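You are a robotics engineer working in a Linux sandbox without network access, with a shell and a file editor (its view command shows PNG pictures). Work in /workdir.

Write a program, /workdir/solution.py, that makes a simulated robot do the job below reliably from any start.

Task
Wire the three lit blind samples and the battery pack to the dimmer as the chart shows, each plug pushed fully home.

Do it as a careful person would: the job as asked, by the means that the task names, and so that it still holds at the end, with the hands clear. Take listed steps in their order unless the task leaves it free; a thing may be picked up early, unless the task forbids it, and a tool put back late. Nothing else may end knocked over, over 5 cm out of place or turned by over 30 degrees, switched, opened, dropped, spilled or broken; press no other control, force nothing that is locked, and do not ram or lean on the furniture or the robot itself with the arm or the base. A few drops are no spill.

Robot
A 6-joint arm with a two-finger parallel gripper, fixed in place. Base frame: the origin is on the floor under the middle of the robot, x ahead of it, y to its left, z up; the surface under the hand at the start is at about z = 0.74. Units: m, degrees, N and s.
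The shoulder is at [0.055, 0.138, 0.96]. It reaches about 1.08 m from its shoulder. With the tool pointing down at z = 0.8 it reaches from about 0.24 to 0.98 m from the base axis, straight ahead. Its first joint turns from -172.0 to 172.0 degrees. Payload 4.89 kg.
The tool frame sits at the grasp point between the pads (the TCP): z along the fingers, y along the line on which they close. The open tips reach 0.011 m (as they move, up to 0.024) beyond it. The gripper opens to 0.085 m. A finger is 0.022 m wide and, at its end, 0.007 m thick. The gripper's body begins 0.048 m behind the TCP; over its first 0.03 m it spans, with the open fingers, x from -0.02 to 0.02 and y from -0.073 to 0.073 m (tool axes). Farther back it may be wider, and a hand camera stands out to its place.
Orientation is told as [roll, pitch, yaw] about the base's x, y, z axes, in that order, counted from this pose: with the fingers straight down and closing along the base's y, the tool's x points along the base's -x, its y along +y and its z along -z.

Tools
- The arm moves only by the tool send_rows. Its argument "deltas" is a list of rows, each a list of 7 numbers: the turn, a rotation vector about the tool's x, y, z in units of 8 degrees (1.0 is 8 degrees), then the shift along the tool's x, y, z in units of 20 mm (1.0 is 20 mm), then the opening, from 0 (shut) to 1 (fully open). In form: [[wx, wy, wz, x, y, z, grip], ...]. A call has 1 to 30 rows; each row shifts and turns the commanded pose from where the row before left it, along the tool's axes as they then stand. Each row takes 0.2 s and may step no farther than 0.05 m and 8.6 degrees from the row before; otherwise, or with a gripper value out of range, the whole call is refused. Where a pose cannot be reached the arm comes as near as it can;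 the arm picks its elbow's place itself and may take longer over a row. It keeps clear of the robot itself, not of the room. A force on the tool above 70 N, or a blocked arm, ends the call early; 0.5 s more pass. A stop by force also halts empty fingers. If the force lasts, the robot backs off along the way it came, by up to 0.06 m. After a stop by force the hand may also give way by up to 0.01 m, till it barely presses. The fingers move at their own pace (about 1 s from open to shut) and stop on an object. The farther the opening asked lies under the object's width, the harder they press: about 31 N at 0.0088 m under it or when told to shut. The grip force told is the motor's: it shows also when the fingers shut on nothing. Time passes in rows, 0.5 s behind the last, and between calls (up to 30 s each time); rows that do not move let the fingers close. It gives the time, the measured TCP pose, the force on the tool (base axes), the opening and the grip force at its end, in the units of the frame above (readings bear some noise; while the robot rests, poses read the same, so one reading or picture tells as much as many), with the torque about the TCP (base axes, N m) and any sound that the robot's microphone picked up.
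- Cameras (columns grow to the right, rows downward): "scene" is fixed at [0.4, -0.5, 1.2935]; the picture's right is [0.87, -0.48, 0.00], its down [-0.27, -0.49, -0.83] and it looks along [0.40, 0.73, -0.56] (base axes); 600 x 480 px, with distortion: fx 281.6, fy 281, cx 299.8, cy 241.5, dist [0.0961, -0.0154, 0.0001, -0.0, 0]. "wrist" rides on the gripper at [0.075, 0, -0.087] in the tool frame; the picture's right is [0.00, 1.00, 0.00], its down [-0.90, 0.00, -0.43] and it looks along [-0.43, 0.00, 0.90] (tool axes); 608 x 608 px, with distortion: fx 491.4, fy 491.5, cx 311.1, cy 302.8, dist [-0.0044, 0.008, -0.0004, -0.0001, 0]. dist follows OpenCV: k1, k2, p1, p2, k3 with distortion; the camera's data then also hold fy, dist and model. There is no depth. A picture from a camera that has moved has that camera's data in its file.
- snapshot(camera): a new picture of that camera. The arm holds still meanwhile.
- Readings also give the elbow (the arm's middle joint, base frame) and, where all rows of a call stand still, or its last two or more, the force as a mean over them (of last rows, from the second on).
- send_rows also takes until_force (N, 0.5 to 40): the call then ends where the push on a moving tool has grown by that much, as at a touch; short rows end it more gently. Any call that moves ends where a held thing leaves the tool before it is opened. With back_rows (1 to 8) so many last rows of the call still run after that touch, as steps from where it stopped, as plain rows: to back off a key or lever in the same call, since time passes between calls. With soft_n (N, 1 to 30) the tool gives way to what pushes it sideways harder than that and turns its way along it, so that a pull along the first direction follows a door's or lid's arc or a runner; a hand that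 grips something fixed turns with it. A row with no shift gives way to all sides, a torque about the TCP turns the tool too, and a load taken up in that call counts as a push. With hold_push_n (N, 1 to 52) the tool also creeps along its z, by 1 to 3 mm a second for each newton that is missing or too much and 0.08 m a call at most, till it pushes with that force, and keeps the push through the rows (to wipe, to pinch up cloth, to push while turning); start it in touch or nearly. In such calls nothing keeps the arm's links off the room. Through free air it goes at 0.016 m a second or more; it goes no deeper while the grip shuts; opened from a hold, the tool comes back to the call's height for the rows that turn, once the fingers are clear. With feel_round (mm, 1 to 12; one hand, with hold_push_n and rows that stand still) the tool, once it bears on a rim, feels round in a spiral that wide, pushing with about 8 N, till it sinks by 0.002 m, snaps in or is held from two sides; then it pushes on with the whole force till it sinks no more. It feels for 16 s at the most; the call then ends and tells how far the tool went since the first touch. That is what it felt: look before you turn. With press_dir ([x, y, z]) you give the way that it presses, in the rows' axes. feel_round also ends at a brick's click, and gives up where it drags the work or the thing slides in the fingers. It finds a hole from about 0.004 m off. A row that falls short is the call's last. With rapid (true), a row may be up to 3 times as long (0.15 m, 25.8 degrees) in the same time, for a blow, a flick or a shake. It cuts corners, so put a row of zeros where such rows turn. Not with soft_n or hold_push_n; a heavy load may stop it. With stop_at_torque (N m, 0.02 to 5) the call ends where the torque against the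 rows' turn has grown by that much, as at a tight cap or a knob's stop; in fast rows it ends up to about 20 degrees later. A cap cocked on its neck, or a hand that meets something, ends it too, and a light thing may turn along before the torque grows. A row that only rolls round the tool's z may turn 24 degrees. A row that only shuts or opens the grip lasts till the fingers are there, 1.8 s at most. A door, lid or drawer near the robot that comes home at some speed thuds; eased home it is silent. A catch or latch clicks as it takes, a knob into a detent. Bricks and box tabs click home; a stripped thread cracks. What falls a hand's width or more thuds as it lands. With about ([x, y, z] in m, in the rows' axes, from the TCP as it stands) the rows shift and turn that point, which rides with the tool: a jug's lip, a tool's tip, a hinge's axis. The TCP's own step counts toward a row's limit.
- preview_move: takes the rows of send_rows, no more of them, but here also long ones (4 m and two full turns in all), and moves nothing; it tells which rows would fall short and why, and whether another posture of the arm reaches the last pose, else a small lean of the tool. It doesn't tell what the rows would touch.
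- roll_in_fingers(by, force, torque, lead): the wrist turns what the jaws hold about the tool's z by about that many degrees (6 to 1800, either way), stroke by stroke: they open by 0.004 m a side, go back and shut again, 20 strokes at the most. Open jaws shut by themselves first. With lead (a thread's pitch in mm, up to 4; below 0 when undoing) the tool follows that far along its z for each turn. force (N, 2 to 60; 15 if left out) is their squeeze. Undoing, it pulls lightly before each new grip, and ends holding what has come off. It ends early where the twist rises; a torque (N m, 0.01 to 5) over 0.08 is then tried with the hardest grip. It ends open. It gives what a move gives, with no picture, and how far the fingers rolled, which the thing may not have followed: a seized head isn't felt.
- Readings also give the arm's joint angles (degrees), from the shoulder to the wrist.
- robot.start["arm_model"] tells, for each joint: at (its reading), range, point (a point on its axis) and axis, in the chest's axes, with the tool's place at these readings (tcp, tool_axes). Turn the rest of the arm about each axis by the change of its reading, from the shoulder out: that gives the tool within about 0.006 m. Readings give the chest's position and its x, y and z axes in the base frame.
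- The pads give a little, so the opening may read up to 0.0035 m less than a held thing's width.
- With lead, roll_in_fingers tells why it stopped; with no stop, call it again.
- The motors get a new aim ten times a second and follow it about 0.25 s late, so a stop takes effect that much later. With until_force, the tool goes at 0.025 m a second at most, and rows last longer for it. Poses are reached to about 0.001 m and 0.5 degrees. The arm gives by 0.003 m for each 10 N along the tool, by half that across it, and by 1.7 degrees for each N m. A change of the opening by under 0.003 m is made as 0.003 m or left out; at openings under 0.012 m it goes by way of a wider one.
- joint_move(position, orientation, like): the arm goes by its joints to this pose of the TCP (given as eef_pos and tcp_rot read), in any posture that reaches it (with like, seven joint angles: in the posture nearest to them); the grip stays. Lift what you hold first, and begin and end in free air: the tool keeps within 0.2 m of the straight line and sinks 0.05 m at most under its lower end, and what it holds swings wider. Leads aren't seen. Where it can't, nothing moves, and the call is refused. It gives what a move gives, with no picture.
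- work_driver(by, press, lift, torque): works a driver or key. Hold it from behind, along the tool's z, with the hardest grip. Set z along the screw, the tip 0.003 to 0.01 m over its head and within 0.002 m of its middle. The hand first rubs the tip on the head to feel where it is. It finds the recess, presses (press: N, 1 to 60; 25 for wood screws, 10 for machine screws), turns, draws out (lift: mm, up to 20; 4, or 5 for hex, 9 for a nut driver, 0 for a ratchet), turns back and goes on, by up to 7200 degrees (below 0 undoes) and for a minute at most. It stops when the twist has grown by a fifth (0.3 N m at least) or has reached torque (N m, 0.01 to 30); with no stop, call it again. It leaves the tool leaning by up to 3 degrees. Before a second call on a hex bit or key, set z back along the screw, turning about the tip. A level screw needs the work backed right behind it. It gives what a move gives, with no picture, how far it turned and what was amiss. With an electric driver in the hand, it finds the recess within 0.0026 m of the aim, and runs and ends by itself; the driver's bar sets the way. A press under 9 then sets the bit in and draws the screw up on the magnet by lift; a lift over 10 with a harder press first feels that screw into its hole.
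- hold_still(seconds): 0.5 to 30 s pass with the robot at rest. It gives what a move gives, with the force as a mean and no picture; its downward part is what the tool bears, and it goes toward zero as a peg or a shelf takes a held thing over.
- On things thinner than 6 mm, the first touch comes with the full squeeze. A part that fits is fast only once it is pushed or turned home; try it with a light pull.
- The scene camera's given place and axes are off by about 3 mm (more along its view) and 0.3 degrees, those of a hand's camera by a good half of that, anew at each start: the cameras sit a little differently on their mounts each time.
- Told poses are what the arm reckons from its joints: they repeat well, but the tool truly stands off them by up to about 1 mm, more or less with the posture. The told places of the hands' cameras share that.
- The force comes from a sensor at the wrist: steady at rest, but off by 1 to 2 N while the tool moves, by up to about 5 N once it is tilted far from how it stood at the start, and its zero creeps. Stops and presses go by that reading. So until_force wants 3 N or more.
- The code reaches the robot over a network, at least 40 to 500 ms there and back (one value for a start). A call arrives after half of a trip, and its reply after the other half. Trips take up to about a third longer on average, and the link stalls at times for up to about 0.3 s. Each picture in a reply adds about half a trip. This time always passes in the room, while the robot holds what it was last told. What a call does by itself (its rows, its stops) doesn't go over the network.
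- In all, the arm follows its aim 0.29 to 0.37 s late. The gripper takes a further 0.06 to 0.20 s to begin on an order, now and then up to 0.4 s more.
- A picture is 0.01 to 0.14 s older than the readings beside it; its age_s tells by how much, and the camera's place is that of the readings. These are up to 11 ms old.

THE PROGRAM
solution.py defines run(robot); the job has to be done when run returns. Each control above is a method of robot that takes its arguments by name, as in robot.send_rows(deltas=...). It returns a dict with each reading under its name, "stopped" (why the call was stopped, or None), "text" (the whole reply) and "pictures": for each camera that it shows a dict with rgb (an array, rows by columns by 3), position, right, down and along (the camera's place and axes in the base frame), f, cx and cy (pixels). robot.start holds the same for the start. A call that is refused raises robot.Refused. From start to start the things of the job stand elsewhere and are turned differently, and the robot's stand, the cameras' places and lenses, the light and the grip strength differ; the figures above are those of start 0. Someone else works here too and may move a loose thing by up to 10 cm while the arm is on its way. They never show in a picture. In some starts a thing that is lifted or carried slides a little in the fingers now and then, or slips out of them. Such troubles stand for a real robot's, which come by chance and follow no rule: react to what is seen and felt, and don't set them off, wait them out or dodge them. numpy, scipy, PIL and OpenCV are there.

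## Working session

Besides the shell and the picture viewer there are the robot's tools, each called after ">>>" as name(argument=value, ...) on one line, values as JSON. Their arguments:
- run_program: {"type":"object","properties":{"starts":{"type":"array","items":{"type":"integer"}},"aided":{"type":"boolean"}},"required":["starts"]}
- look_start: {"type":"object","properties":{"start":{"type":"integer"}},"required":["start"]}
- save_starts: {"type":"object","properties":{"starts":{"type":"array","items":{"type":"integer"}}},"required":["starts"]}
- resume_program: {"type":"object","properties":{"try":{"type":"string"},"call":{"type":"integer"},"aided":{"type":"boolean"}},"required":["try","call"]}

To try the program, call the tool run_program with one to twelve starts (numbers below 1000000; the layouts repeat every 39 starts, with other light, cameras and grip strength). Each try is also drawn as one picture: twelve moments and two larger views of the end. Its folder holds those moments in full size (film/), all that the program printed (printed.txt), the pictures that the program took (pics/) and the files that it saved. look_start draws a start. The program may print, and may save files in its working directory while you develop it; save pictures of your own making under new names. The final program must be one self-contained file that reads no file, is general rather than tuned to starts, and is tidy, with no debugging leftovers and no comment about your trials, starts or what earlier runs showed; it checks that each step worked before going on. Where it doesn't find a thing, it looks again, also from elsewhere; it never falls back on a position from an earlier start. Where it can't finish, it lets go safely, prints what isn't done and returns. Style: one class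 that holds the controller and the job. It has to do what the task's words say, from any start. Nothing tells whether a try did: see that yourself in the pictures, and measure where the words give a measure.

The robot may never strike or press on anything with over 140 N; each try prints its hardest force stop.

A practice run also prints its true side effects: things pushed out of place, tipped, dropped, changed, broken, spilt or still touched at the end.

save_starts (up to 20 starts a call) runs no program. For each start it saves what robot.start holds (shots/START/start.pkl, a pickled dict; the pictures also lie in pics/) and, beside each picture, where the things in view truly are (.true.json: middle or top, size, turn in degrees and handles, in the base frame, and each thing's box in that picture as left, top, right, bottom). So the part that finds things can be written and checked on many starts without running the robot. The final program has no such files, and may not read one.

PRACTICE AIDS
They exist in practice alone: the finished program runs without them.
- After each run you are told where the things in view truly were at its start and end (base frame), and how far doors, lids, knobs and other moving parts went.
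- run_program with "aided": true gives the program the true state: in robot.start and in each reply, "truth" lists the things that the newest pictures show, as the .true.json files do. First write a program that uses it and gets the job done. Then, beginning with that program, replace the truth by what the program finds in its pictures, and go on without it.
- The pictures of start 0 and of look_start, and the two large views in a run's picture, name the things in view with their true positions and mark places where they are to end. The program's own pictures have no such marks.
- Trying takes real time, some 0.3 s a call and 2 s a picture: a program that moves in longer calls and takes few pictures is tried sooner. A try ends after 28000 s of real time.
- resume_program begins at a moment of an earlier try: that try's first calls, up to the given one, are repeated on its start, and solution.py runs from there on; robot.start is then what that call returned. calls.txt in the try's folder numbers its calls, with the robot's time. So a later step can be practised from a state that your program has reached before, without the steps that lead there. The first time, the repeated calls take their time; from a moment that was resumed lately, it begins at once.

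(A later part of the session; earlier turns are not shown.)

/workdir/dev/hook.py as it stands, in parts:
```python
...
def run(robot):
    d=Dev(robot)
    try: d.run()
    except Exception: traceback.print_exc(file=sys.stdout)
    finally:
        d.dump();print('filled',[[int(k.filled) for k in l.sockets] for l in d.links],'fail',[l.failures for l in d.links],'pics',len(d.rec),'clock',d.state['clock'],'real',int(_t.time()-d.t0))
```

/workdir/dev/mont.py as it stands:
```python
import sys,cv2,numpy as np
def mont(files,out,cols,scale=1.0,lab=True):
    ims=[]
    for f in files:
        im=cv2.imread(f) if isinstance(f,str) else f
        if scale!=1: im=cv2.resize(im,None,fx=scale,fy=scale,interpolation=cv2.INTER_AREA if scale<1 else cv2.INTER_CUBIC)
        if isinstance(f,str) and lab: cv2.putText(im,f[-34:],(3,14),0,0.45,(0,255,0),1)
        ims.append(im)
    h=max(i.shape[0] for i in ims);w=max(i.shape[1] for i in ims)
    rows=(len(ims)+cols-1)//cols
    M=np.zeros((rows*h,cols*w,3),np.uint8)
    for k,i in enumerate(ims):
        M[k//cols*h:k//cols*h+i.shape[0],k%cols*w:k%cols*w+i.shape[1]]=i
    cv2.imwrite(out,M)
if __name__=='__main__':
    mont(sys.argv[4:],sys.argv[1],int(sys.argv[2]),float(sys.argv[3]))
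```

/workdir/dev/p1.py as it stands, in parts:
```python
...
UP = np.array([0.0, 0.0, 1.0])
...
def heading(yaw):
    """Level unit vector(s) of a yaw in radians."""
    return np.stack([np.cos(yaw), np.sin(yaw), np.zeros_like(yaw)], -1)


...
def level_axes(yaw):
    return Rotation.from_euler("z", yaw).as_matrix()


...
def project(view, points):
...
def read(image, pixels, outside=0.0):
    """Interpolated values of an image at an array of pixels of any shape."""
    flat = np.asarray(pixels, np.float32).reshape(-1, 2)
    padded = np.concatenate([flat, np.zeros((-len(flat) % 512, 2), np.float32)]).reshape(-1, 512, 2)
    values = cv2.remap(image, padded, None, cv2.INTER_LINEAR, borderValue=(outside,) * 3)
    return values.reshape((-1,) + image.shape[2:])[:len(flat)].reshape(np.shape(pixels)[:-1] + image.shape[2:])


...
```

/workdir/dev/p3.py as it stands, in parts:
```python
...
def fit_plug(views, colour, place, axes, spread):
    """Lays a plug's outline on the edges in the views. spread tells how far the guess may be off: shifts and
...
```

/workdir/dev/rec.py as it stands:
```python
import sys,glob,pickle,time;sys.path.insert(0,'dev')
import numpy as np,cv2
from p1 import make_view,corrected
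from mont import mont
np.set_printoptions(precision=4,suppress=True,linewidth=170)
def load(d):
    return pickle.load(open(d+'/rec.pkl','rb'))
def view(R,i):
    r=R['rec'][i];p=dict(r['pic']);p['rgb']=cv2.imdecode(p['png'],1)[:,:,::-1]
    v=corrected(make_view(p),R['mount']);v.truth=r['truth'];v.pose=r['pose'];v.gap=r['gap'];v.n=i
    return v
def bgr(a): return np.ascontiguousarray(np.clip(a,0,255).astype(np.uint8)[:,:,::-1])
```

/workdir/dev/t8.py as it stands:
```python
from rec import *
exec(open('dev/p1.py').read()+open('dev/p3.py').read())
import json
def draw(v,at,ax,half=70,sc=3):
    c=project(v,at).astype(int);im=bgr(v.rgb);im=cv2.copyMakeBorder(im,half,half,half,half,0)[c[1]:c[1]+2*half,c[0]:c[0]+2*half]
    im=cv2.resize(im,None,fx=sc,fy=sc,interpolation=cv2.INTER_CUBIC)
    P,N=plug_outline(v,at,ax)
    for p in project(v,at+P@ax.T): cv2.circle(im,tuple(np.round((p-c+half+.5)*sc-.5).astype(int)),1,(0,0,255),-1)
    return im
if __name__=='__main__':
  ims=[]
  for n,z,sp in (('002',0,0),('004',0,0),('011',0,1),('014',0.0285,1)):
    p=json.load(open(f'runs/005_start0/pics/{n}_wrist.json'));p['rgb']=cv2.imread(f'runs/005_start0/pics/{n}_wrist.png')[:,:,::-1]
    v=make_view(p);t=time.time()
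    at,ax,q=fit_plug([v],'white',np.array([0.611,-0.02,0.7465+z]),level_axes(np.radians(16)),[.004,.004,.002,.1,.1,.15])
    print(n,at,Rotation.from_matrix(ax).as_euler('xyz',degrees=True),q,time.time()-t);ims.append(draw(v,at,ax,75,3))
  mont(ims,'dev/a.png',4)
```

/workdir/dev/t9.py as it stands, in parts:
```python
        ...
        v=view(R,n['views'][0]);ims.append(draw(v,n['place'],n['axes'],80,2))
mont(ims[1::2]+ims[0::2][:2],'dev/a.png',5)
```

>>> run_program(starts=[3,14,15,5], aided=true)

```text
start 3: the program ran to its end; ended at 644 s after 371 calls; force stops 0; side effects: none; picture: runs/009_start3/film.png
truly, at the start (base frame, m): red lead middle [0.648, 0.409, 0.743]; red plug middle [0.793, 0.406, 0.746], turned -122.0 degrees; red plug middle [0.713, 0.279, 0.746], turned -122.0 degrees; white lead middle [0.71, 0.086, 0.743]; white plug middle [0.778, 0.21, 0.746], turned -61.0 degrees; white plug middle [0.86, 0.085, 0.746], turned -67.0 degrees; white lead middle [0.717, 0.082, 0.744]; white plug middle [0.845, 0.152, 0.746], turned -94.0 degrees; white plug middle [0.836, 0.001, 0.746], turned -89.0 degrees; white lead middle [0.71, -0.155, 0.743]; white plug middle [0.81, -0.048, 0.746], turned -74.0 degrees; white plug middle [0.851, -0.193, 0.746], turned -74.0 degrees
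truly, at the end (base frame, m): red lead middle [0.781, 0.371, 0.755]; red plug middle [0.885, 0.52, 0.775], turned -90.0 degrees; red plug middle [0.885, 0.22, 0.775], turned -91.0 degrees; white lead middle [0.771, 0.245, 0.754]; white plug middle [0.885, 0.37, 0.775], turned -90.0 degrees; white plug middle [0.885, 0.126, 0.775], turned -90.0 degrees; white lead middle [0.77, 0.053, 0.754]; white plug middle [0.885, 0.171, 0.775], turned -90.0 degrees; white plug middle [0.885, -0.07, 0.775], turned -90.0 degrees; white lead middle [0.781, -0.071, 0.756]; white plug middle [0.885, 0.079, 0.775], turned -89.0 degrees; white plug middle [0.885, -0.22, 0.775], turned -91.0 degrees
filled [[1, 1], [1, 1], [1, 1], [1, 1]] fail [1, 0, 0, 1] pics 120 clock 643.4 real 1032

start 14: the program ran to its end; ended at 793 s after 396 calls; force stops 0; side effects: none; picture: runs/009_start14/film.png
truly, at the start (base frame, m): red lead middle [0.601, 0.417, 0.743]; red plug middle [0.705, 0.518, 0.746], turned -77.0 degrees; red plug middle [0.739, 0.372, 0.746], turned -77.0 degrees; white lead middle [0.556, 0.034, 0.745]; white plug middle [0.622, 0.165, 0.746], turned -57.0 degrees; white plug middle [0.7, 0.037, 0.746], turned -59.0 degrees; white lead middle [0.622, -0.026, 0.743]; white plug middle [0.704, 0.094, 0.746], turned -66.0 degrees; white plug middle [0.766, -0.043, 0.746], turned -66.0 degrees; white lead middle [0.511, -0.032, 0.744]; white plug middle [0.655, -0.049, 0.747], turned -127.0 degrees; white plug middle [0.564, -0.169, 0.746], turned -127.0 degrees
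truly, at the end (base frame, m): red lead middle [0.681, 0.32, 0.756]; red plug middle [0.785, 0.47, 0.775], turned -90.0 degrees; red plug middle [0.785, 0.17, 0.775], turned -90.0 degrees; white lead middle [0.671, 0.19, 0.755]; white plug middle [0.785, 0.319, 0.775], turned -89.0 degrees; white plug middle [0.782, 0.076, 0.775], turned -90.0 degrees; white lead middle [0.671, 0.002, 0.754]; white plug middle [0.785, 0.122, 0.775], turned -90.0 degrees; white plug middle [0.785, -0.12, 0.775], turned -90.0 degrees; white lead middle [0.681, -0.12, 0.756]; white plug middle [0.785, 0.03, 0.775], turned -90.0 degrees; white plug middle [0.785, -0.27, 0.775], turned -90.0 degrees
filled [[1, 1], [1, 1], [1, 1], [1, 1]] fail [0, 0, 3, 0] pics 127 clock 792.9 real 1163

start 15: the program ran to its end; ended at 633 s after 359 calls; force stops 0; side effects: none; picture: runs/009_start15/film.png
truly, at the start (base frame, m): red lead middle [0.613, 0.483, 0.743]; red plug middle [0.668, 0.617, 0.746], turned -53.0 degrees; red plug middle [0.758, 0.497, 0.746], turned -53.0 degrees; white lead middle [0.67, 0.356, 0.744]; white plug middle [0.794, 0.446, 0.746], turned -90.0 degrees; white plug middle [0.794, 0.296, 0.746], turned -90.0 degrees; white lead middle [0.577, 0.17, 0.744]; white plug middle [0.672, 0.307, 0.747], turned -60.0 degrees; white plug middle [0.699, 0.146, 0.746], turned -55.0 degrees; white lead middle [0.632, 0.033, 0.744]; white plug middle [0.768, 0.089, 0.746], turned -93.0 degrees; white plug middle [0.745, -0.053, 0.746], turned -100.0 degrees
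truly, at the end (base frame, m): red lead middle [0.731, 0.47, 0.757]; red plug middle [0.835, 0.32, 0.775], turned -90.0 degrees; white lead middle [0.721, 0.34, 0.754]; white plug middle [0.835, 0.226, 0.775], turned -90.0 degrees; white lead middle [0.72, 0.151, 0.756]; white plug middle [0.835, 0.272, 0.775], turned -90.0 degrees; white plug middle [0.835, 0.03, 0.775], turned -90.0 degrees; white lead middle [0.741, 0.04, 0.768]; white plug middle [0.834, 0.179, 0.775], turned -88.0 degrees; white plug middle [0.834, -0.119, 0.775], turned -93.0 degrees
filled [[1, 1], [1, 1], [1, 1], [1, 1]] fail [0, 1, 0, 0] pics 118 clock 632.8 real 1027

start 5: the program ran to its end; ended at 887 s after 480 calls; force stops 0; side effects: none; picture: runs/009_start5/film.png
truly, at the start (base frame, m): red lead middle [0.656, 0.307, 0.744]; red plug middle [0.714, 0.442, 0.746], turned -53.0 degrees; red plug middle [0.8, 0.32, 0.746], turned -55.0 degrees; white lead middle [0.606, 0.305, 0.745]; white plug middle [0.733, 0.386, 0.746], turned -84.0 degrees; white plug middle [0.729, 0.236, 0.747], turned -87.0 degrees; white lead middle [0.578, 0.211, 0.744]; white plug middle [0.707, 0.278, 0.746], turned -94.0 degrees; white plug middle [0.698, 0.128, 0.746], turned -93.0 degrees; white lead middle [0.624, -0.162, 0.743]; white plug middle [0.685, -0.03, 0.746], turned -56.0 degrees; white plug middle [0.769, -0.154, 0.746], turned -56.0 degrees
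truly, at the end (base frame, m): red lead middle [0.697, 0.259, 0.747]; red plug middle [0.731, 0.406, 0.747], turned -39.0 degrees; red plug middle [0.835, 0.27, 0.775], turned -90.0 degrees; white lead middle [0.721, 0.291, 0.753]; white plug middle [0.833, 0.418, 0.775], turned -86.0 degrees; white plug middle [0.835, 0.176, 0.775], turned -90.0 degrees; white lead middle [0.72, 0.1, 0.754]; white plug middle [0.835, 0.222, 0.774], turned -90.0 degrees; white plug middle [0.835, -0.02, 0.775], turned -90.0 degrees; white lead middle [0.731, -0.021, 0.755]; white plug middle [0.835, 0.13, 0.775], turned -90.0 degrees; white plug middle [0.835, -0.17, 0.775], turned -91.0 degrees
filled [[1, 1], [1, 1], [1, 1], [0, 1]] fail [0, 1, 0, 6] pics 151 clock 886.5 real 1365
```

```bash
cd /workdir; ls runs | tail -5; cat > dev/lg.sh <<'E'
# usage: lg.sh dir from to [pattern to drop]
awk -v a=${2:-0} -v b=${3:-1e9} '$1>=a && $1<=b' $1/log.txt | grep -v "${4:-send#\|look#}" | sed 's/views=\[[^]]*\]//; s/  */ /g' | cut -c1-${5:-165}
E
sh dev/lg.sh runs/009_start5 0 1e9 "send#\|look#\|HELD\|PUSH\|TOUCH touched=True short=-"
```

```text
008_start0
009_start14
009_start15
009_start3
009_start5
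98.2 SURVEY colour=white doubt=[0.0, 0.0, 0.0, 0.0, 0.0, 0.0] margins=[35.2, 35.3, 34.6]
98.2 STEP plug=[0.7345 0.3865 0.7465] socket=[0.8497 0.4198 0.7754]
106.1 INSPECT place=[0.7333 0.3866 0.7472] axes=[-0.1 -0.2 5.9] share=1.0 err_mm=[0.3 0.6 1.2] tyaw=(6.0, 90)
106.1 GRIP crowding=0.0
127.6 SLIP shift=[ 0.0008 -0.0003 -0.0003] turn=[ 0.6 -0.3 -0.5]
161.1 SURVEY colour=white doubt=[0.0, 0.0, 0.0, 0.0, 0.0, 1.0, 10.4] margins=[12.5, 35.3, 27.0]
161.1 STEP plug=[0.7319 0.2347 0.7465] socket=[0.8487 0.1758 0.7758]
170.4 INSPECT place=[0.7291 0.2343 0.7475] axes=[-0.1 0.6 2.3] share=1.0 err_mm=[0.1 0.3 0.5] tyaw=(2.0, 89)
170.4 GRIP crowding=0.0011
192.6 SLIP shift=[ 0.0008 -0.0003 -0.0002] turn=[ 0.1 -0.6 -0. ]
220.4 SURVEY colour=white doubt=[0.0, 0.0, 0.0, 0.0, 4.8, 4.8] margins=[7.1, 7.1]
224.4 SURVEY colour=white doubt=[0.0, 0.0, 0.0, 0.0, 3.7, 4.2] margins=[6.9, 6.9]
228.5 SURVEY colour=white doubt=[0.0, 0.0, 0.0, 0.0, 4.5, 4.7] margins=[6.0, 6.0]
228.5 JOINED ok=False
240.0 SURVEY colour=white doubt=[0.0, 0.0, 0.0, 0.0, 10.0] margins=[35.2, 35.4]
240.0 STEP plug=[ 0.7696 -0.1539 0.7465] socket=[ 0.8492 -0.1702 0.7755]
248.5 INSPECT place=[ 0.769 -0.1539 0.7475] axes=[-0.3 -0.2 34.3] share=1.0 err_mm=[-0. 0.1 1.5] tyaw=(34.0, 90)
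248.5 GRIP crowding=0.0
256.3 TOUCH touched=False short=-0.0023
269.2 SLIP shift=[-0.0001 -0.0005 -0.0004] turn=[ 0.7 -0.2 -0.2]
304.1 SURVEY colour=white doubt=[0.0, 0.0, 0.0, 0.0, 9.8] margins=[35.4, 35.1]
304.1 STEP plug=[ 0.686 -0.0288 0.7465] socket=[0.8486 0.1299 0.7757]
312.7 INSPECT place=[ 0.6846 -0.0295 0.7469] axes=[-0.4 -0.3 23.1] share=1.0 err_mm=[-0.4 0.5 0.9] tyaw=(23.0, 90)
312.7 GRIP crowding=0.0
339.9 SLIP shift=[-0.0002 0. 0.0002] turn=[ 0.7 0.5 -0.3]
364.9 SURVEY colour=white doubt=[0.0, 0.0, 0.0, 4.3, 5.4, 6.2] margins=[5.3, 5.3]
369.1 SURVEY colour=white doubt=[0.0, 0.0, 0.0, 5.3, 5.4, 8.3] margins=[5.2, 5.2]
373.5 SURVEY colour=white doubt=[0.0, 0.0, 0.0, 3.9, 4.5, 5.4] margins=[4.7, 4.7]
373.5 JOINED ok=False
384.4 SURVEY colour=white doubt=[0.0, 0.0, 10.5] margins=[35.5]
384.4 STEP plug=[0.7104 0.2795 0.7465] socket=[0.8487 0.2217 0.7759]
391.6 INSPECT place=[0.707 0.2791 0.7476] axes=[-0.4 -0. -5.8] share=0.9512 err_mm=[0. 0.1 1.6] tyaw=(-6.0, 90)
391.6 GRIP crowding=0.0188
391.6 DRAW cost=0.0044 k=11 spot=[0.5757 0.1897 0.74 ] flip=0.0 lean=0.0
431.1 SURVEY colour=white doubt=[0.0, 0.0] margins=[34.2]
431.1 STEP plug=[0.6992 0.129 0.7465] socket=[ 0.8491 -0.0203 0.7757]
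438.9 INSPECT place=[0.697 0.1289 0.7474] axes=[-0.2 -0.3 10. ] share=1.0 err_mm=[-0. -0.1 1.4] tyaw=(10.0, 90)
438.9 GRIP crowding=0.0
464.4 SLIP shift=[ 0.0001 -0.0002 0.0002] turn=[-0.3 -0.2 0.5]
500.6 SURVEY colour=white doubt=[0.0, 0.0] margins=[36.1]
500.6 STEP plug=[0.6509 0.1894 0.7465] socket=[0.8487 0.2217 0.7759]
507.9 INSPECT place=[0.6497 0.189 0.7479] axes=[-0.2 0.8 41.7] share=1.0 err_mm=[-0.3 -0. 0.9] tyaw=(42.0, 89)
507.9 GRIP crowding=0.0006
515.4 TOUCH touched=False short=-0.0008
531.5 SLIP shift=[ 0.0002 -0.0001 -0.0003] turn=[ 0.6 -2.6 -0.3]
560.5 SURVEY colour=white doubt=[0.0, 0.0, 4.9, 4.9, 5.4, 5.5] margins=[4.7]
560.5 JOINED ok=True
571.2 SURVEY colour=red doubt=[0.0, 0.0] margins=[33.2]
571.2 STEP plug=[0.8023 0.3208 0.7465] socket=[0.8489 0.2695 0.7759]
578.1 INSPECT place=[0.8002 0.3202 0.7472] axes=[ 0.5 0.3 41.8] share=1.0 err_mm=[0.2 0.2 1.2] tyaw=(42.0, 90)
578.1 GRIP crowding=0.0
600.1 SLIP shift=[ 0.0006 -0.0004 0. ] turn=[-0.4 -0.2 0.1]
631.4 SURVEY colour=red doubt=[0.0, 0.0] margins=[33.4]
631.4 STEP plug=[0.7367 0.4123 0.7465] socket=[0.8494 0.57 0.7757]
639.1 INSPECT place=[0.7372 0.412 0.7478] axes=[ 0.4 2.9 49. ] share=1.0 err_mm=[0.2 0. 0.8] tyaw=(49.0, 87)
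639.1 GRIP crowding=0.0312
639.1 DRAW cost=0.0032 k=5 spot=[0.6952 0.4545 0.74 ] flip=0.0 lean=0.0
675.0 SURVEY colour=red doubt=[0.0, 0.0] margins=[32.7]
675.0 STEP plug=[0.7343 0.4071 0.7465] socket=[0.8494 0.57 0.7757]
683.4 INSPECT place=[0.7343 0.4078 0.7481] axes=[ 0.1 4.1 51.1] share=1.0 err_mm=[-0.7 -0.2 1.1] tyaw=(51.0, 86)
683.4 GRIP crowding=0.0241
683.4 DRAW cost=0.0037 k=5 spot=[0.6752 0.4395 0.74 ] flip=0.0 lean=0.0
717.4 SURVEY colour=red doubt=[0.0, 0.0, 5.8] margins=[13.3]
717.4 STEP plug=[0.7348 0.4097 0.7465] socket=[0.8494 0.57 0.7757]
727.9 INSPECT place=[0.7337 0.4083 0.7482] axes=[ 0.1 3.4 50.1] share=1.0 err_mm=[-0.3 0.3 1.2] tyaw=(50.0, 87)
727.9 GRIP crowding=0.0214
727.9 DRAW cost=0.002 k=5 spot=[0.6702 0.4395 0.74 ] flip=0.0 lean=0.0
761.5 SURVEY colour=red doubt=[0.0, 0.0] margins=[29.7]
761.5 STEP plug=[0.7325 0.4051 0.7465] socket=[0.8494 0.57 0.7757]
770.3 INSPECT place=[0.7332 0.4063 0.7484] axes=[ 0. 4.7 51.2] share=1.0 err_mm=[0.2 0.3 0.4] tyaw=(51.0, 85)
770.3 GRIP crowding=0.028
770.3 DRAW cost=0.002 k=5 spot=[0.6902 0.4545 0.74 ] flip=0.0 lean=0.0
805.1 SURVEY colour=red doubt=[0.0, 0.0] margins=[28.9]
805.1 STEP plug=[0.7321 0.4038 0.7465] socket=[0.8494 0.57 0.7757]
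813.5 INSPECT place=[0.7324 0.4048 0.7481] axes=[ 0.1 4.5 51.1] share=1.0 err_mm=[ 0.4 -0.2 0.1] tyaw=(51.0, 85)
813.5 GRIP crowding=0.0247
813.5 DRAW cost=0.002 k=5 spot=[0.6702 0.4345 0.74 ] flip=0.0 lean=0.0
821.3 TOUCH touched=False short=-0.0009
851.2 SURVEY colour=red doubt=[0.0, 0.0, 5.5] margins=[13.0]
851.2 STEP plug=[0.7328 0.4038 0.7465] socket=[0.8494 0.57 0.7757]
861.6 INSPECT place=[0.7319 0.4028 0.7481] axes=[ 0.2 4.7 51.6] share=1.0 err_mm=[-0.1 -0.2 0.1] tyaw=(52.0, 85)
861.6 GRIP crowding=0.0241
861.6 DRAW cost=0.002 k=5 spot=[0.6702 0.4345 0.74 ] flip=0.0 lean=0.0
```

```bash
cd /workdir; sh dev/lg.sh runs/009_start14 0 1e9 "send#\|look#\|HELD\|TOUCH touched=True short=-\|SURVEY\|GRIP crowding=0.0$"
```

```text
72.2 STEP plug=[ 0.7684 -0.0427 0.7465] socket=[ 0.7986 -0.1216 0.7761]
81.0 INSPECT place=[ 0.766 -0.044 0.7477] axes=[-0.1 -0. 24.6] share=1.0 err_mm=[ 0. -1. 1.7] tyaw=(24.0, 90)
89.1 TOUCH touched=False short=-0.0002
105.2 SLIP shift=[-0.0006 -0.0001 -0.0002] turn=[0.7 0.2 0.2]
116.2 PUSH short=0.0068 force=[-0.6 1.1 -1.1] heard=
118.7 PUSH short=0.0047 force=[-1.2 0.4 -0.7] heard=
122.3 PUSH short=0.0003 force=[-3.2 2.6 -1.3] heard=heard: snap
125.4 PUSH short=-0.0001 force=[-1.4 0.8 0.5] heard=heard: snap
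142.2 STEP plug=[0.7068 0.0921 0.7465] socket=[0.799 0.1203 0.776 ]
151.7 INSPECT place=[0.7043 0.0925 0.7477] axes=[ 0.1 -0.3 26.4] share=1.0 err_mm=[ 0.3 -1.5 1.7] tyaw=(26.0, 90)
160.0 TOUCH touched=False short=-0.0024
174.4 SLIP shift=[ 0.0006 -0.0001 -0.0002] turn=[0.1 0. 0.1]
185.4 PUSH short=0.0061 force=[-4.7 2.5 0.9] heard=
188.2 PUSH short=0.0002 force=[-11.1 2.8 3.3] heard=heard: snap
190.7 PUSH short=0.0 force=[-26.2 1.2 4.3] heard=heard: snap
211.1 JOINED ok=False
223.5 STEP plug=[0.6242 0.1641 0.7465] socket=[0.7993 0.3185 0.7761]
231.4 INSPECT place=[0.6224 0.1637 0.748 ] axes=[-0.1 -0.2 32.7] share=1.0 err_mm=[ 0.4 -1.3 2. ] tyaw=(33.0, 90)
239.7 TOUCH touched=False short=-0.0005
259.8 SLIP shift=[-0.0003 0.0001 0.0009] turn=[-0.1 1.4 0.3]
270.9 PUSH short=0.0081 force=[-1. -0.3 0.2] heard=
273.5 PUSH short=0.006 force=[5.7 2.1 0.8] heard=
277.7 PUSH short=0.0005 force=[-19.1 -2.9 5.7] heard=heard: snap
279.5 PUSH short=0.0005 force=[-20.9 -1.5 6.1] heard=heard: snap
296.1 STEP plug=[0.7168 0.0192 0.7465] socket=[0.799 0.0743 0.7761]
304.7 INSPECT place=[0.7138 0.0201 0.7477] axes=[ -0.1 -0.3 -10.5] share=1.0 err_mm=[-0.2 -0.9 1.7] tyaw=(-11.0, 90)
327.8 SLIP shift=[ 0.0002 -0.0001 0.0001] turn=[-0.2 0.1 0.1]
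338.7 PUSH short=0.0059 force=[-7.3 1.4 1.9] heard=
341.4 PUSH short=0.0018 force=[4.3 0.9 0.2] heard=
344.7 PUSH short=-0.0003 force=[-19.9 -0.9 3.2] heard=heard: snap
346.3 PUSH short=-0.0003 force=[-23.2 0.3 3.4] heard=heard: snap
366.6 JOINED ok=False
378.6 STEP plug=[0.7376 0.0597 0.7465] socket=[0.799 0.0284 0.7763]
386.8 INSPECT place=[0.7323 0.0615 0.752 ] axes=[ -0.3 18.4 -26.2] share=0.8807 err_mm=[ 0.3 -1.5 1. ] tyaw=(-26.0, 71)
386.8 GRIP crowding=None
386.8 DRAW cost=0.0049 k=5 spot=[0.66 0.038 0.74 ] flip=0.0 lean=0.0
422.2 STEP plug=[0.7329 0.0565 0.7465] socket=[0.799 0.0284 0.7763]
431.1 INSPECT place=[0.728 0.0562 0.7521] axes=[ 0.2 20.2 -32.3] share=0.9189 err_mm=[ 0. -0.8 1.1] tyaw=(-32.0, 70)
431.1 GRIP crowding=None
431.1 DRAW cost=0.0132 k=33 spot=[0.553 0.0381 0.74 ] flip=0.0 lean=0.0
471.9 STEP plug=[0.6999 0.0625 0.7465] socket=[0.799 0.0284 0.7763]
481.3 INSPECT place=[0.699 0.0634 0.7493] axes=[ 14.2 11.6 -27.1] share=0.7863 err_mm=[ 1. -1.6 -0.7] tyaw=(-29.0, 81)
481.3 GRIP crowding=0.0136
481.3 DRAW cost=0.0076 k=19 spot=[0.589 0.0281 0.74 ] flip=0.0 lean=0.0
518.0 STEP plug=[0.6889 0.0318 0.7465] socket=[0.799 0.0284 0.7763]
526.0 INSPECT place=[0.6861 0.0323 0.748 ] axes=[0.4 0.7 4.3] share=1.0 err_mm=[ 0.1 -1.7 1. ] tyaw=(4.0, 89)
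534.1 TOUCH touched=False short=-0.0001
547.2 SLIP shift=[ 0. -0.0001 -0.0003] turn=[ 0.2 -0.1 -0.3]
558.3 PUSH short=0.0078 force=[-1. -0.4 0.9] heard=
561.4 PUSH short=0.004 force=[-0.8 -0.3 0.6] heard=
565.4 PUSH short=-0.0001 force=[-22.6 2.8 5.3] heard=heard: snap
582.5 STEP plug=[ 0.5667 -0.1679 0.7465] socket=[ 0.799 -0.2717 0.7758]
590.9 INSPECT place=[ 0.5664 -0.1682 0.7477] axes=[ -0. -0.2 -50.5] share=1.0 err_mm=[ 0.4 -1.2 1.7] tyaw=(-51.0, 90)
599.0 TOUCH touched=False short=-0.0002
618.8 SLIP shift=[-0.0006 0. 0.0002] turn=[-0.9 0.4 0.9]
629.7 PUSH short=0.008 force=[-2.1 -0.7 0.2] heard=
632.1 PUSH short=0.0053 force=[4.7 0.1 1.9] heard=
636.2 PUSH short=-0.0003 force=[-22.1 4.4 5.5] heard=heard: snap
646.6 JOINED ok=True
658.8 STEP plug=[0.7064 0.5141 0.7465] socket=[0.8001 0.4685 0.7758]
666.1 INSPECT place=[0.706 0.5168 0.7477] axes=[ 0.5 0. 12.9] share=1.0 err_mm=[ 1. -1.2 1.7] tyaw=(13.0, 90)
674.1 TOUCH touched=False short=-0.0004
688.4 SLIP shift=[ 0.0002 -0.0001 0.0001] turn=[ 0.2 0. -0.2]
699.5 PUSH short=0.0067 force=[ 5.4 1.5 -0.1] heard=
702.8 PUSH short=0.0017 force=[-9.1 -1.6 2.9] heard=heard: snap
705.2 PUSH short=0.0007 force=[-19.3 -3.4 5.1] heard=heard: snap
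706.8 PUSH short=0.0005 force=[-23.2 -4.2 4. ] heard=heard: snap
723.3 STEP plug=[0.7425 0.37 0.7465] socket=[0.7992 0.1683 0.7758]
731.8 INSPECT place=[0.74 0.3703 0.7474] axes=[ 0.1 -0.1 15.4] share=1.0 err_mm=[ 1. -0.7 1.4] tyaw=(15.0, 90)
740.4 TOUCH touched=False short=-0.0016
760.8 SLIP shift=[0.0003 0.0003 0. ] turn=[-0.2 -0.8 0.4]
772.0 PUSH short=0.0071 force=[-8.3 -0.4 2.5] heard=
774.6 PUSH short=0.0036 force=[-0.5 0.9 0.5] heard=
778.2 PUSH short=-0.0002 force=[-23.3 0.6 3.6] heard=heard: snap
788.5 JOINED ok=True
```

```bash
cd /workdir; cat > dev/hist.py <<'E'
from rec import *
R=load(sys.argv[1]);last={}
S=[s.place for l in R['links'] for s in l['sockets']]
for i,r in enumerate(R['rec']):
    for t in r['truth'] or []:
        if 'plug' not in t['name']: continue
        for k,p in enumerate(S):
            if np.linalg.norm(np.array(t['centre'])-p+[0.014,0,0])<0.009:
                key=(t['centre'][0],round(t['yaw']),t['tilt'])
                if last.get(k)!=key: print(i,r['clock'],r['by'][:2],'sock',p.round(4),t['centre'],t['yaw'],t['tilt']);last[k]=key
E
python3 dev/hist.py runs/009_start14; echo; python3 dev/hist.py runs/009_start5 | grep -a "0.4198"; sh dev/lg.sh runs/009_start14 327 352 "look#" 190
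```

```text
30 128.9 ['plug_in', 'run'] sock [ 0.7986 -0.1216  0.7761] [0.785, -0.12, 0.775] -90.0 90
40 194.7 ['plug_in', 'run'] sock [0.799  0.1203 0.776 ] [0.785, 0.122, 0.775] -90.0 89
51 259.8 ['held_pose', 'plug_in'] sock [0.799  0.1203 0.776 ] [0.785, 0.122, 0.775] -90.0 90
53 282.9 ['plug_in', 'run'] sock [0.7993 0.3185 0.7761] [0.785, 0.32, 0.775] -90.0 90
63 349.9 ['plug_in', 'run'] sock [0.799  0.0743 0.7761] [0.785, 0.076, 0.775] -90.0 89
73 413.5 ['look_at', 'map_table'] sock [0.799  0.0743 0.7761] [0.782, 0.076, 0.776] -91.0 87
79 462.7 ['look_at', 'map_table'] sock [0.7993 0.3185 0.7761] [0.785, 0.319, 0.775] -89.0 90
79 462.7 ['look_at', 'map_table'] sock [0.799  0.0743 0.7761] [0.782, 0.076, 0.775] -91.0 89
85 511.3 ['look_at', 'map_table'] sock [0.799  0.0743 0.7761] [0.782, 0.076, 0.775] -91.0 90
93 568.9 ['plug_in', 'run'] sock [0.799  0.0284 0.7763] [0.785, 0.03, 0.775] -90.0 90
103 640.1 ['plug_in', 'run'] sock [ 0.799  -0.2717  0.7758] [0.785, -0.27, 0.775] -90.0 90
114 710.1 ['plug_in', 'run'] sock [0.8001 0.4685 0.7758] [0.785, 0.47, 0.775] -90.0 90
124 781.9 ['plug_in', 'run'] sock [0.7992 0.1683 0.7758] [0.785, 0.17, 0.775] -90.0 90
124 781.9 ['plug_in', 'run'] sock [0.799  0.0743 0.7761] [0.782, 0.076, 0.775] -90.0 90

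41 148.7 ['plug_in', 'run'] sock [0.8497 0.4198 0.7754] [0.835, 0.42, 0.775] -90.0 90
51 214.5 ['plug_in', 'run'] sock [0.8497 0.4198 0.7754] [0.835, 0.42, 0.775] -90.0 91
122 667.1 ['look_at', 'map_table'] sock [0.8497 0.4198 0.7754] [0.834, 0.418, 0.775] -86.0 91
134 755.4 ['look_at', 'map_table'] sock [0.8497 0.4198 0.7754] [0.834, 0.418, 0.775] -86.0 90
145 843.0 ['look_at', 'map_table'] sock [0.8497 0.4198 0.7754] [0.833, 0.418, 0.775] -86.0 90
327.8 send#171 carry 3 {'until_force': 7} [0.6659, 0.0744, 0.7965] [0.0, -25.0, 0.0] F [0.9, 0.6, -0.3] gap 0.0127 29.6 
327.8 HELD place=[0.6751 0.0741 0.7762] axes=[-0.4 0.6 0.8] share=0.6429 err_mm=[ 0.1 -0.9 1.2] tyaw=(0.0, 90)
327.8 SLIP shift=[ 0.0002 -0.0001 0.0001] turn=[-0.2 0.1 0.1]
333.2 send#173 carry 6 {'until_force': 7} [0.7554, 0.0742, 0.7967] [0.0, -25.0, -0.1] F [-0.4, -0.1, -0.1] gap 0.0127 29.3 
333.2 HELD place=[0.7638 0.0739 0.7773] axes=[-0.3 -5. 0.9] share=0.5345 err_mm=[-0.2 -1.1 2.3] tyaw=(0.0, 90)
335.2 send#175 push_home 2 [0.7611, 0.0747, 0.7965] [0.0, -25.0, -0.1] F [-0.1, -0.5, -1.0] gap 0.0127 30.1 
338.7 send#176 push_home 12 {'until_force': 10.0} [0.77, 0.0751, 0.7968] [0.0, -24.7, 0.0] F [-7.4, 0.9, 0.9] gap 0.0127 29.7 
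338.7 PUSH short=0.0059 force=[-7.3 1.4 1.9] heard=
341.4 send#177 push_home 9 {'until_force': np.float64(10.698244499644753)} [0.7741, 0.075, 0.7969] [0.0, -24.4, 0.0] F [4.2, 0.4, -0.8] gap 0.0127 29.8 stopped in row 9: the force on the too
341.4 PUSH short=0.0018 force=[4.3 0.9 0.2] heard=
344.7 send#178 push_home 11 {'until_force': np.float64(31.29886434754451)} [0.7762, 0.075, 0.7973] [-0.1, -23.8, -0.1] F [-20.0, -1.4, 2.2] gap 0.0127 30.7 ['heard: snap']
344.7 PUSH short=-0.0003 force=[-19.9 -0.9 3.2] heard=heard: snap
346.3 send#179 push_home 3 {'until_force': np.float64(10.101147997542085)} [0.7762, 0.075, 0.7973] [0.0, -23.7, -0.1] F [-23.3, -0.2, 2.4] gap 0.0127 30.1 
346.3 PUSH short=-0.0003 force=[-23.2 0.3 3.4] heard=heard: snap
347.9 send#180 push_home 2 [0.7759, 0.075, 0.7969] [0.0, -24.6, 0.0] F [3.3, -0.8, -3.0] gap 0.0127 29.6 
349.9 send#181 set_fingers 1 [0.7759, 0.075, 0.797] [0.0, -24.6, 0.0] F [-0.2, -0.5, 0.1] gap 0.02 0.1 
351.7 send#183 set_fingers 1 [0.7759, 0.075, 0.7969] [0.0, -24.6, 0.0] F [-0.4, -1.0, 0.1] gap 0.02 0.1 
```

```bash
cd /workdir; cat > dev/sv.py <<'E'
# mosaics of surveys: sv.py dir from to [cols scale]
from rec import *
from p1 import *
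R=load(sys.argv[1]);a,b=float(sys.argv[2]),float(sys.argv[3]);ims=[]
c=R['centre'];inw=heading(R['facing']);rt=np.cross(inw,UP)
rows,cols=np.mgrid[-40:400,100:1100]
P=(c+(cols[...,None]/1000-.6)*rt-rows[...,None]/1000*inw)*[1,1,0]+0.744*UP
def px(p): return np.stack([1000*((p-c)@rt+.6)-100,1000*((c-p)@inw)+40],-1).round().astype(np.int32)
for n in R['notes']:
    if n['what']=='survey' and a<=n['clock']<=b:
        rgb=np.zeros(P.shape,np.float32);best=np.full(rows.shape,9.)
        for i in n['views']:
            v=view(R,i);q=project(v,P);ok=(q.min(-1)>0)&(q.max(-1)<607);d=np.where(ok,np.abs(P[...,1]-v.origin[1]),99);t=d<best;best[t]=d[t];rgb[t]=read(v.rgb,q)[t]
        im=bgr(rgb)
        for e,cl in zip(n['paired'][::2],((0,255,0),(255,0,255),(255,255,0),(0,128,255))): cv2.polylines(im,[px(e.cord)],False,cl,1)
        for e in n['ends']:
            p=np.array([e.point.real-100,e.point.imag+40]);cv2.arrowedLine(im,tuple(p.astype(int)),tuple((p-40*np.array([np.cos(e.angle),np.sin(e.angle)])).astype(int)),(255,0,0) if e.socket else (0,255,255),1)
        cv2.putText(im,str(n['clock']),(5,430),0,1,(0,255,0),2);ims.append(im)
mont(ims[::int(sys.argv[6]) if len(sys.argv)>6 else 1],'dev/a.png',int(sys.argv[4]) if len(sys.argv)>4 else 2,float(sys.argv[5]) if len(sys.argv)>5 else 0.7)
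E
python3 - <<'E'
import subprocess,cv2,sys
sys.path.insert(0,'dev')
from mont import mont
ims=[]
for a,b in ((160,162),(220,221),(364,365),(571,572),(631,632),(851,852)):
    subprocess.run(['python3','dev/sv.py','runs/009_start5',str(a),str(b),'1','0.8']);ims.append(cv2.imread('dev/a.png'))
mont(ims,'dev/a.png',2)
E
```

```text
(no output)
```

View /workdir/dev/a.png

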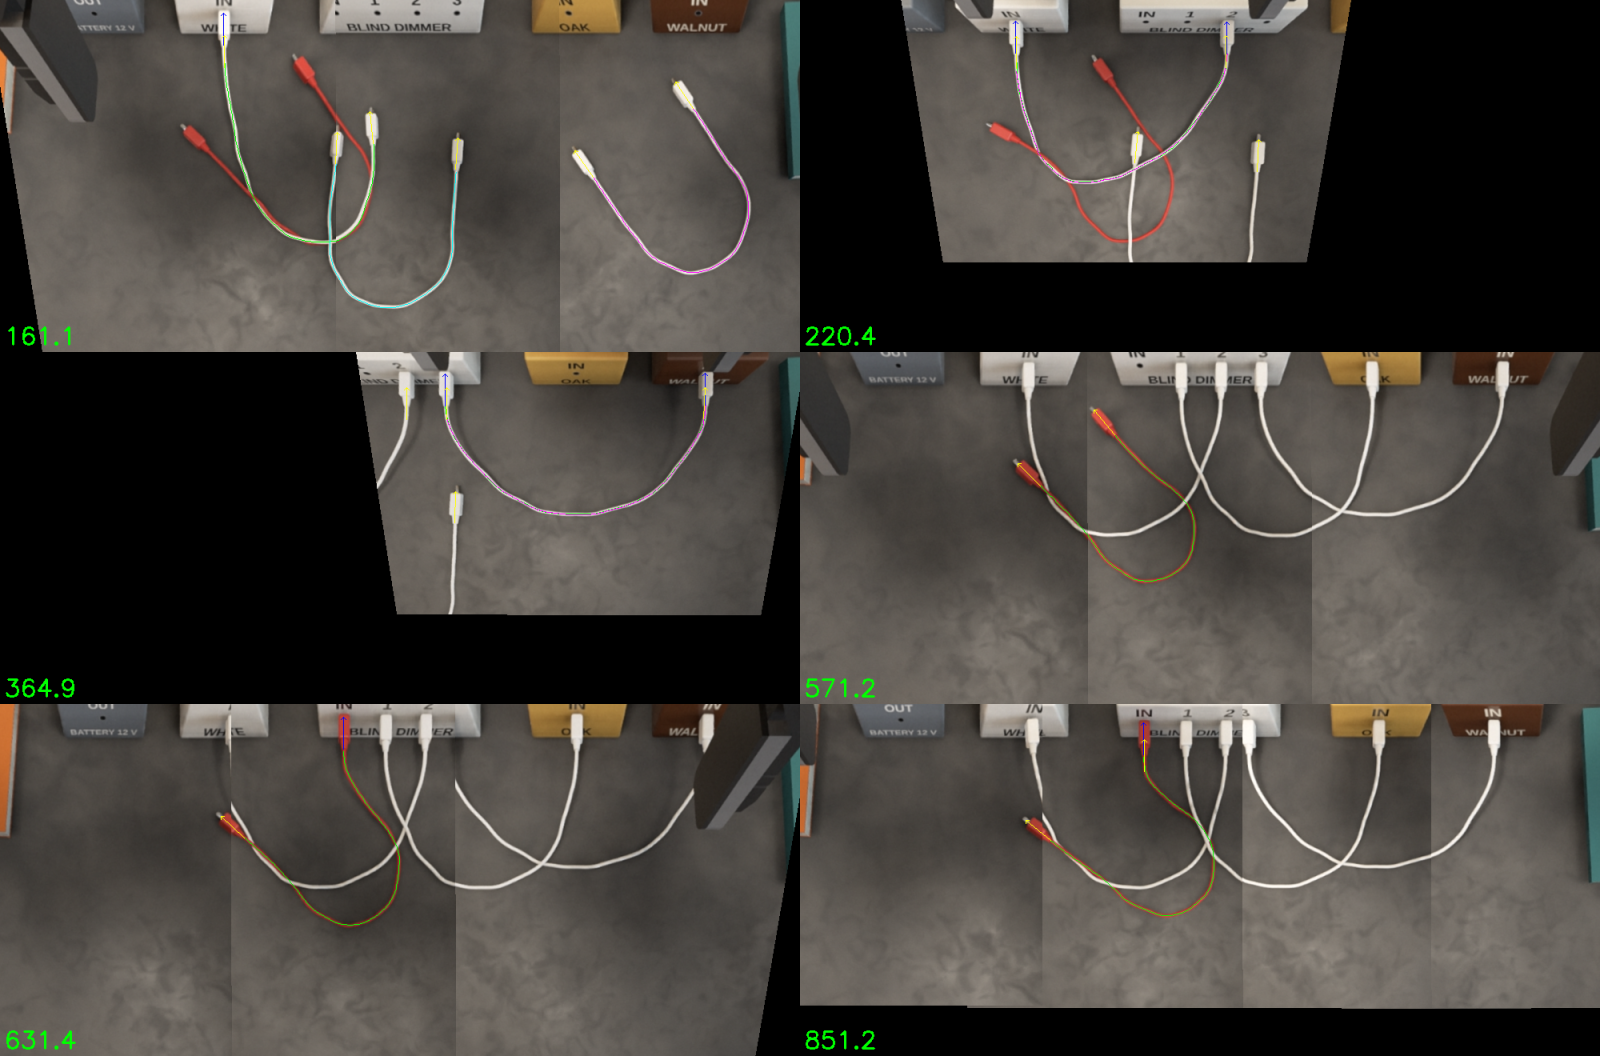

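```bash
cd /workdir; grep -h "carry.*stopped" runs/009*/log.txt | cut -c1-135 | head -14; grep -c "carry" runs/009_start5/log.txt; cat > dev/t10.py <<'E'
from t8 import *
for d in sorted(glob.glob('runs/009*')):
    R=load(d);N=R['notes'];out=[]
    for i,n in enumerate(N):
        if n['what']=='slip':
            for h in (N[i-2],N[i-1]):
                sh=(h['place']-h['guess'])@h['guess_axes'];tip=(h['place']+h['axes'][:,0]*.024-h['guess']-h['guess_axes'][:,0]*.024)@h['guess_axes']
                out.append([sh[0]*1e3,sh[1]*1e3,tip[2]*1e3,np.degrees(Rotation.from_matrix(h['guess_axes'].T@h['axes']).as_rotvec()[1]),h['share']])
    o=np.array(out);print(d,'at grip mean',o[::2].mean(0).round(2),'max',np.abs(o[::2]).max(0).round(1),'| hover mean',o[1::2].mean(0).round(2),'max',np.abs(o[1::2]).max(0).round(1))
    S=[(s.place,l['colour']) for l in R['links'] for s in l['sockets']];res={0:[],1:[]}
    for i,r in enumerate(R['rec']):
        if r['by'][0]=='plug_in':
            k=int(R['rec'][i-1]['by'][0]=='plug_in');v=view(R,i)
            p,c=min(S,key=lambda s:abs(s[0][1]-r['pose'][0][1]))
            at,ax,q=fit_plug([v],c,p-[.014,0,0],level_axes(R['facing']),[.003,.001,.0003,.1,.01,.02])
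            res[k].append('%.1f(%.1f)'%((p[0]-.014-at[0])*1e3,q))
    print('  seated, opened:',*res[0]);print('  seated, backed:',*res[1])
E
python3 dev/t10.py
```

```text
400.2  send#207 carry 3 {'until_force': 7} [0.6988, 0.0832, 0.7677] [0.3, -0.3, -25.4] F [4.0, -0.4, -0.3] gap 0.0035 30.2 stopped in r
401.7  send#208 carry 3 {'until_force': 7} [0.698, 0.0837, 0.7689] [0.3, -0.5, -25.4] F [4.3, -0.6, -0.2] gap 0.0035 29.6 stopped in ro
403.1  send#209 carry 3 {'until_force': 7} [0.6968, 0.0843, 0.7689] [0.3, -0.3, -25.4] F [3.9, 0.0, 0.3] gap 0.0035 29.5 stopped in row
405.7  send#210 carry 4 {'until_force': 7} [0.6979, 0.0834, 0.7979] [0.2, -0.2, -25.4] F [5.7, -0.4, -2.8] gap 0.0041 29.9 stopped in r
368.1  send#211 carry 7 {'until_force': 7} [0.7198, 0.0533, 0.8206] [0.5, -26.1, 7.2] F [0.2, 3.1, -1.4] gap 0.0129 31.5 stopped in row
369.5  send#212 carry 3 {'until_force': 7} [0.7196, 0.05, 0.8197] [0.3, -25.9, 4.8] F [0.3, 2.4, -1.2] gap 0.0129 31.6 stopped in row 2
370.9  send#213 carry 3 {'until_force': 7} [0.7189, 0.0478, 0.8202] [0.5, -25.8, 3.0] F [1.2, 4.1, -1.7] gap 0.0129 32.5 stopped in row
651.8  send#357 carry 3 {'until_force': 7} [0.7042, 0.3713, 0.7709] [-0.1, -0.6, 48.0] F [2.3, 1.1, 0.4] gap 0.0035 35.5 stopped in row
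653.1  send#358 carry 2 {'until_force': 7} [0.7042, 0.3698, 0.7725] [-0.4, -1.3, 47.8] F [2.4, 1.1, -0.2] gap 0.0035 36.0 stopped in ro
654.5  send#359 carry 2 {'until_force': 7} [0.7037, 0.3684, 0.7733] [-0.6, -2.0, 47.7] F [4.3, 2.0, 0.5] gap 0.0035 35.4 stopped in row
696.4  send#381 carry 3 {'until_force': 7} [0.7057, 0.3692, 0.7693] [-0.3, -0.3, 51.1] F [2.5, 1.3, 0.7] gap 0.0032 35.9 stopped in row
697.9  send#382 carry 3 {'until_force': 7} [0.7058, 0.3663, 0.7726] [-0.4, -1.0, 50.8] F [3.0, 1.5, -0.1] gap 0.0032 36.0 stopped in ro
699.3  send#383 carry 2 {'until_force': 7} [0.705, 0.3644, 0.7736] [-0.4, -1.6, 50.6] F [4.6, 3.7, 0.5] gap 0.0032 35.8 stopped in row 
702.6  send#384 carry 4 {'until_force': 7} [0.7062, 0.3653, 0.82] [-0.7, -1.3, 50.8] F [4.3, 2.3, -2.3] gap 0.0032 36.1 stopped in row 
62
runs/009_start14 at grip mean [ 0.72 -0.42 -0.34 -0.57  0.71] max [1.6 0.8 0.9 1.9 0.8] | hover mean [ 0.71 -0.42 -0.33 -0.42  0.68] max [1.8 0.6 0.6 1.8 0.9]
  seated, opened: 0.1(0.9) -0.2(0.6) 0.1(0.6) -0.1(0.7) 0.9(0.4) 0.5(0.9) 0.2(1.0) -0.3(1.0)
  seated, backed: 0.2(1.0) -0.1(0.9) 0.1(0.9) 0.6(0.9) 0.8(0.9) 0.2(1.0) -0.0(1.0) -0.6(1.0)
runs/009_start15 at grip mean [ 0.9   0.26 -0.22 -0.53  0.68] max [1.2 0.5 0.8 1.2 0.8] | hover mean [ 1.09  0.4  -0.17 -0.91  0.71] max [1.4 0.7 0.7 1.9 0.9]
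  seated, opened: -0.2(0.6) 0.5(0.7) 0.2(0.9) 0.1(0.6) -0.3(0.8) 0.6(0.8) 0.6(1.0) -0.2(1.0)
  seated, backed: 0.2(0.9) -0.0(0.9) 0.0(1.0) 0.3(0.9) 0.2(0.9) 0.5(1.0) 0.3(1.0) -0.4(1.0)
runs/009_start3 at grip mean [ 0.85 -0.13  0.03 -0.91  0.7 ] max [2.1 0.3 0.8 2.  0.8] | hover mean [ 0.89 -0.11  0.33 -0.87  0.66] max [1.9 0.3 1.  2.2 0.8]
  seated, opened: 0.2(0.9) -0.3(0.6) -0.5(0.7) 0.9(0.8) -0.1(0.6) -0.1(0.9) -0.6(1.0) -0.5(1.0)
  seated, backed: 0.3(1.0) 0.3(0.9) 0.2(0.9) 0.7(1.0) 0.7(0.9) 0.1(0.9) -0.1(1.0) -0.5(1.0)
runs/009_start5 at grip mean [ 1.43  0.34 -0.45 -0.97  0.7 ] max [2.6 0.8 0.8 2.2 0.8] | hover mean [ 1.73  0.08 -0.33 -1.5   0.72] max [3.2 0.3 0.8 3.2 0.8]
  seated, opened: -0.4(0.6) -0.4(0.7) 0.0(1.0) -0.9(0.6) 0.5(0.9) 1.7(0.7) 0.3(1.0)
  seated, backed: 0.4(0.9) 0.6(0.9) 0.5(1.0) 0.1(0.9) 0.1(1.0) 1.7(0.9) -0.0(1.0)
```

```bash
cd /workdir; sh dev/lg.sh runs/009_start15 290 470 "send#\|look#\|HELD\|PUSH\|TOUCH touched=True short=-\|SLIP"; cat > dev/svs.py <<'E'
# svs.py scale dir:t dir:t ...
import subprocess,cv2,sys
from mont import mont
ims=[]
for a in sys.argv[2:]:
    d,t=a.split(':');subprocess.run(['python3','dev/sv.py','runs/'+d,str(float(t)-.5),str(float(t)+.5),'1',sys.argv[1]]);ims.append(cv2.imread('dev/a.png'))
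mont(ims,'dev/a.png',2)
E
python3 dev/svs.py 0.75 $(grep SURVEY runs/009_start15/log.txt | awk '$1>230 && $1<520{print "009_start15:"$1}' | awk -F: 'NR==1||$2-p>8{print} {p=$2}' | head -6) 009_start14:378.6 009_start14:518
```

```text
320.2 SURVEY colour=white doubt=[0.0, 0.0, 2.5, 4.6, 4.9, 5.3] margins=[5.6, 5.6]
324.1 SURVEY colour=white doubt=[0.0, 0.0, 3.6, 4.0, 4.0, 4.2, 10.4, 10.5] margins=[4.5, 4.5]
329.1 SURVEY colour=white doubt=[0.0, 0.0, 0.0, 1.4, 4.5, 4.5, 6.2] margins=[4.9, 4.9]
329.1 JOINED ok=False
339.7 SURVEY colour=white doubt=[0.0, 0.0, 8.0, 9.0] margins=[34.1]
339.7 STEP plug=[0.7722 0.1672 0.7465] socket=[0.8484 0.0304 0.7746]
347.5 INSPECT place=[0.7702 0.1679 0.7497] axes=[-17. -4.2 40.6] share=0.7742 err_mm=[-0.8 0.9 2.7] tyaw=(39.0, 87)
347.5 GRIP crowding=0.0005
354.8 TOUCH touched=False short=-0.0005
392.2 SURVEY colour=white doubt=[0.0, 0.0] margins=[35.7]
392.2 STEP plug=[0.7023 0.2779 0.7465] socket=[0.8485 0.2722 0.7745]
399.2 INSPECT place=[0.7004 0.2771 0.7463] axes=[ 0.1 -0.1 23. ] share=1.0 err_mm=[-0.6 0.1 0.3] tyaw=(23.0, 90)
399.2 GRIP crowding=0.0006
449.9 SURVEY colour=white doubt=[0.0, 0.0] margins=[35.9]
449.9 STEP plug=[0.7392 0.0875 0.7465] socket=[0.8484 0.0304 0.7746]
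456.9 INSPECT place=[0.7382 0.0874 0.7466] axes=[ 0.2 4.5 -11.7] share=1.0 err_mm=[ 0.2 0.4 -1.4] tyaw=(-12.0, 85)
456.9 GRIP crowding=0.0022
464.3 TOUCH touched=False short=-0.0028
```

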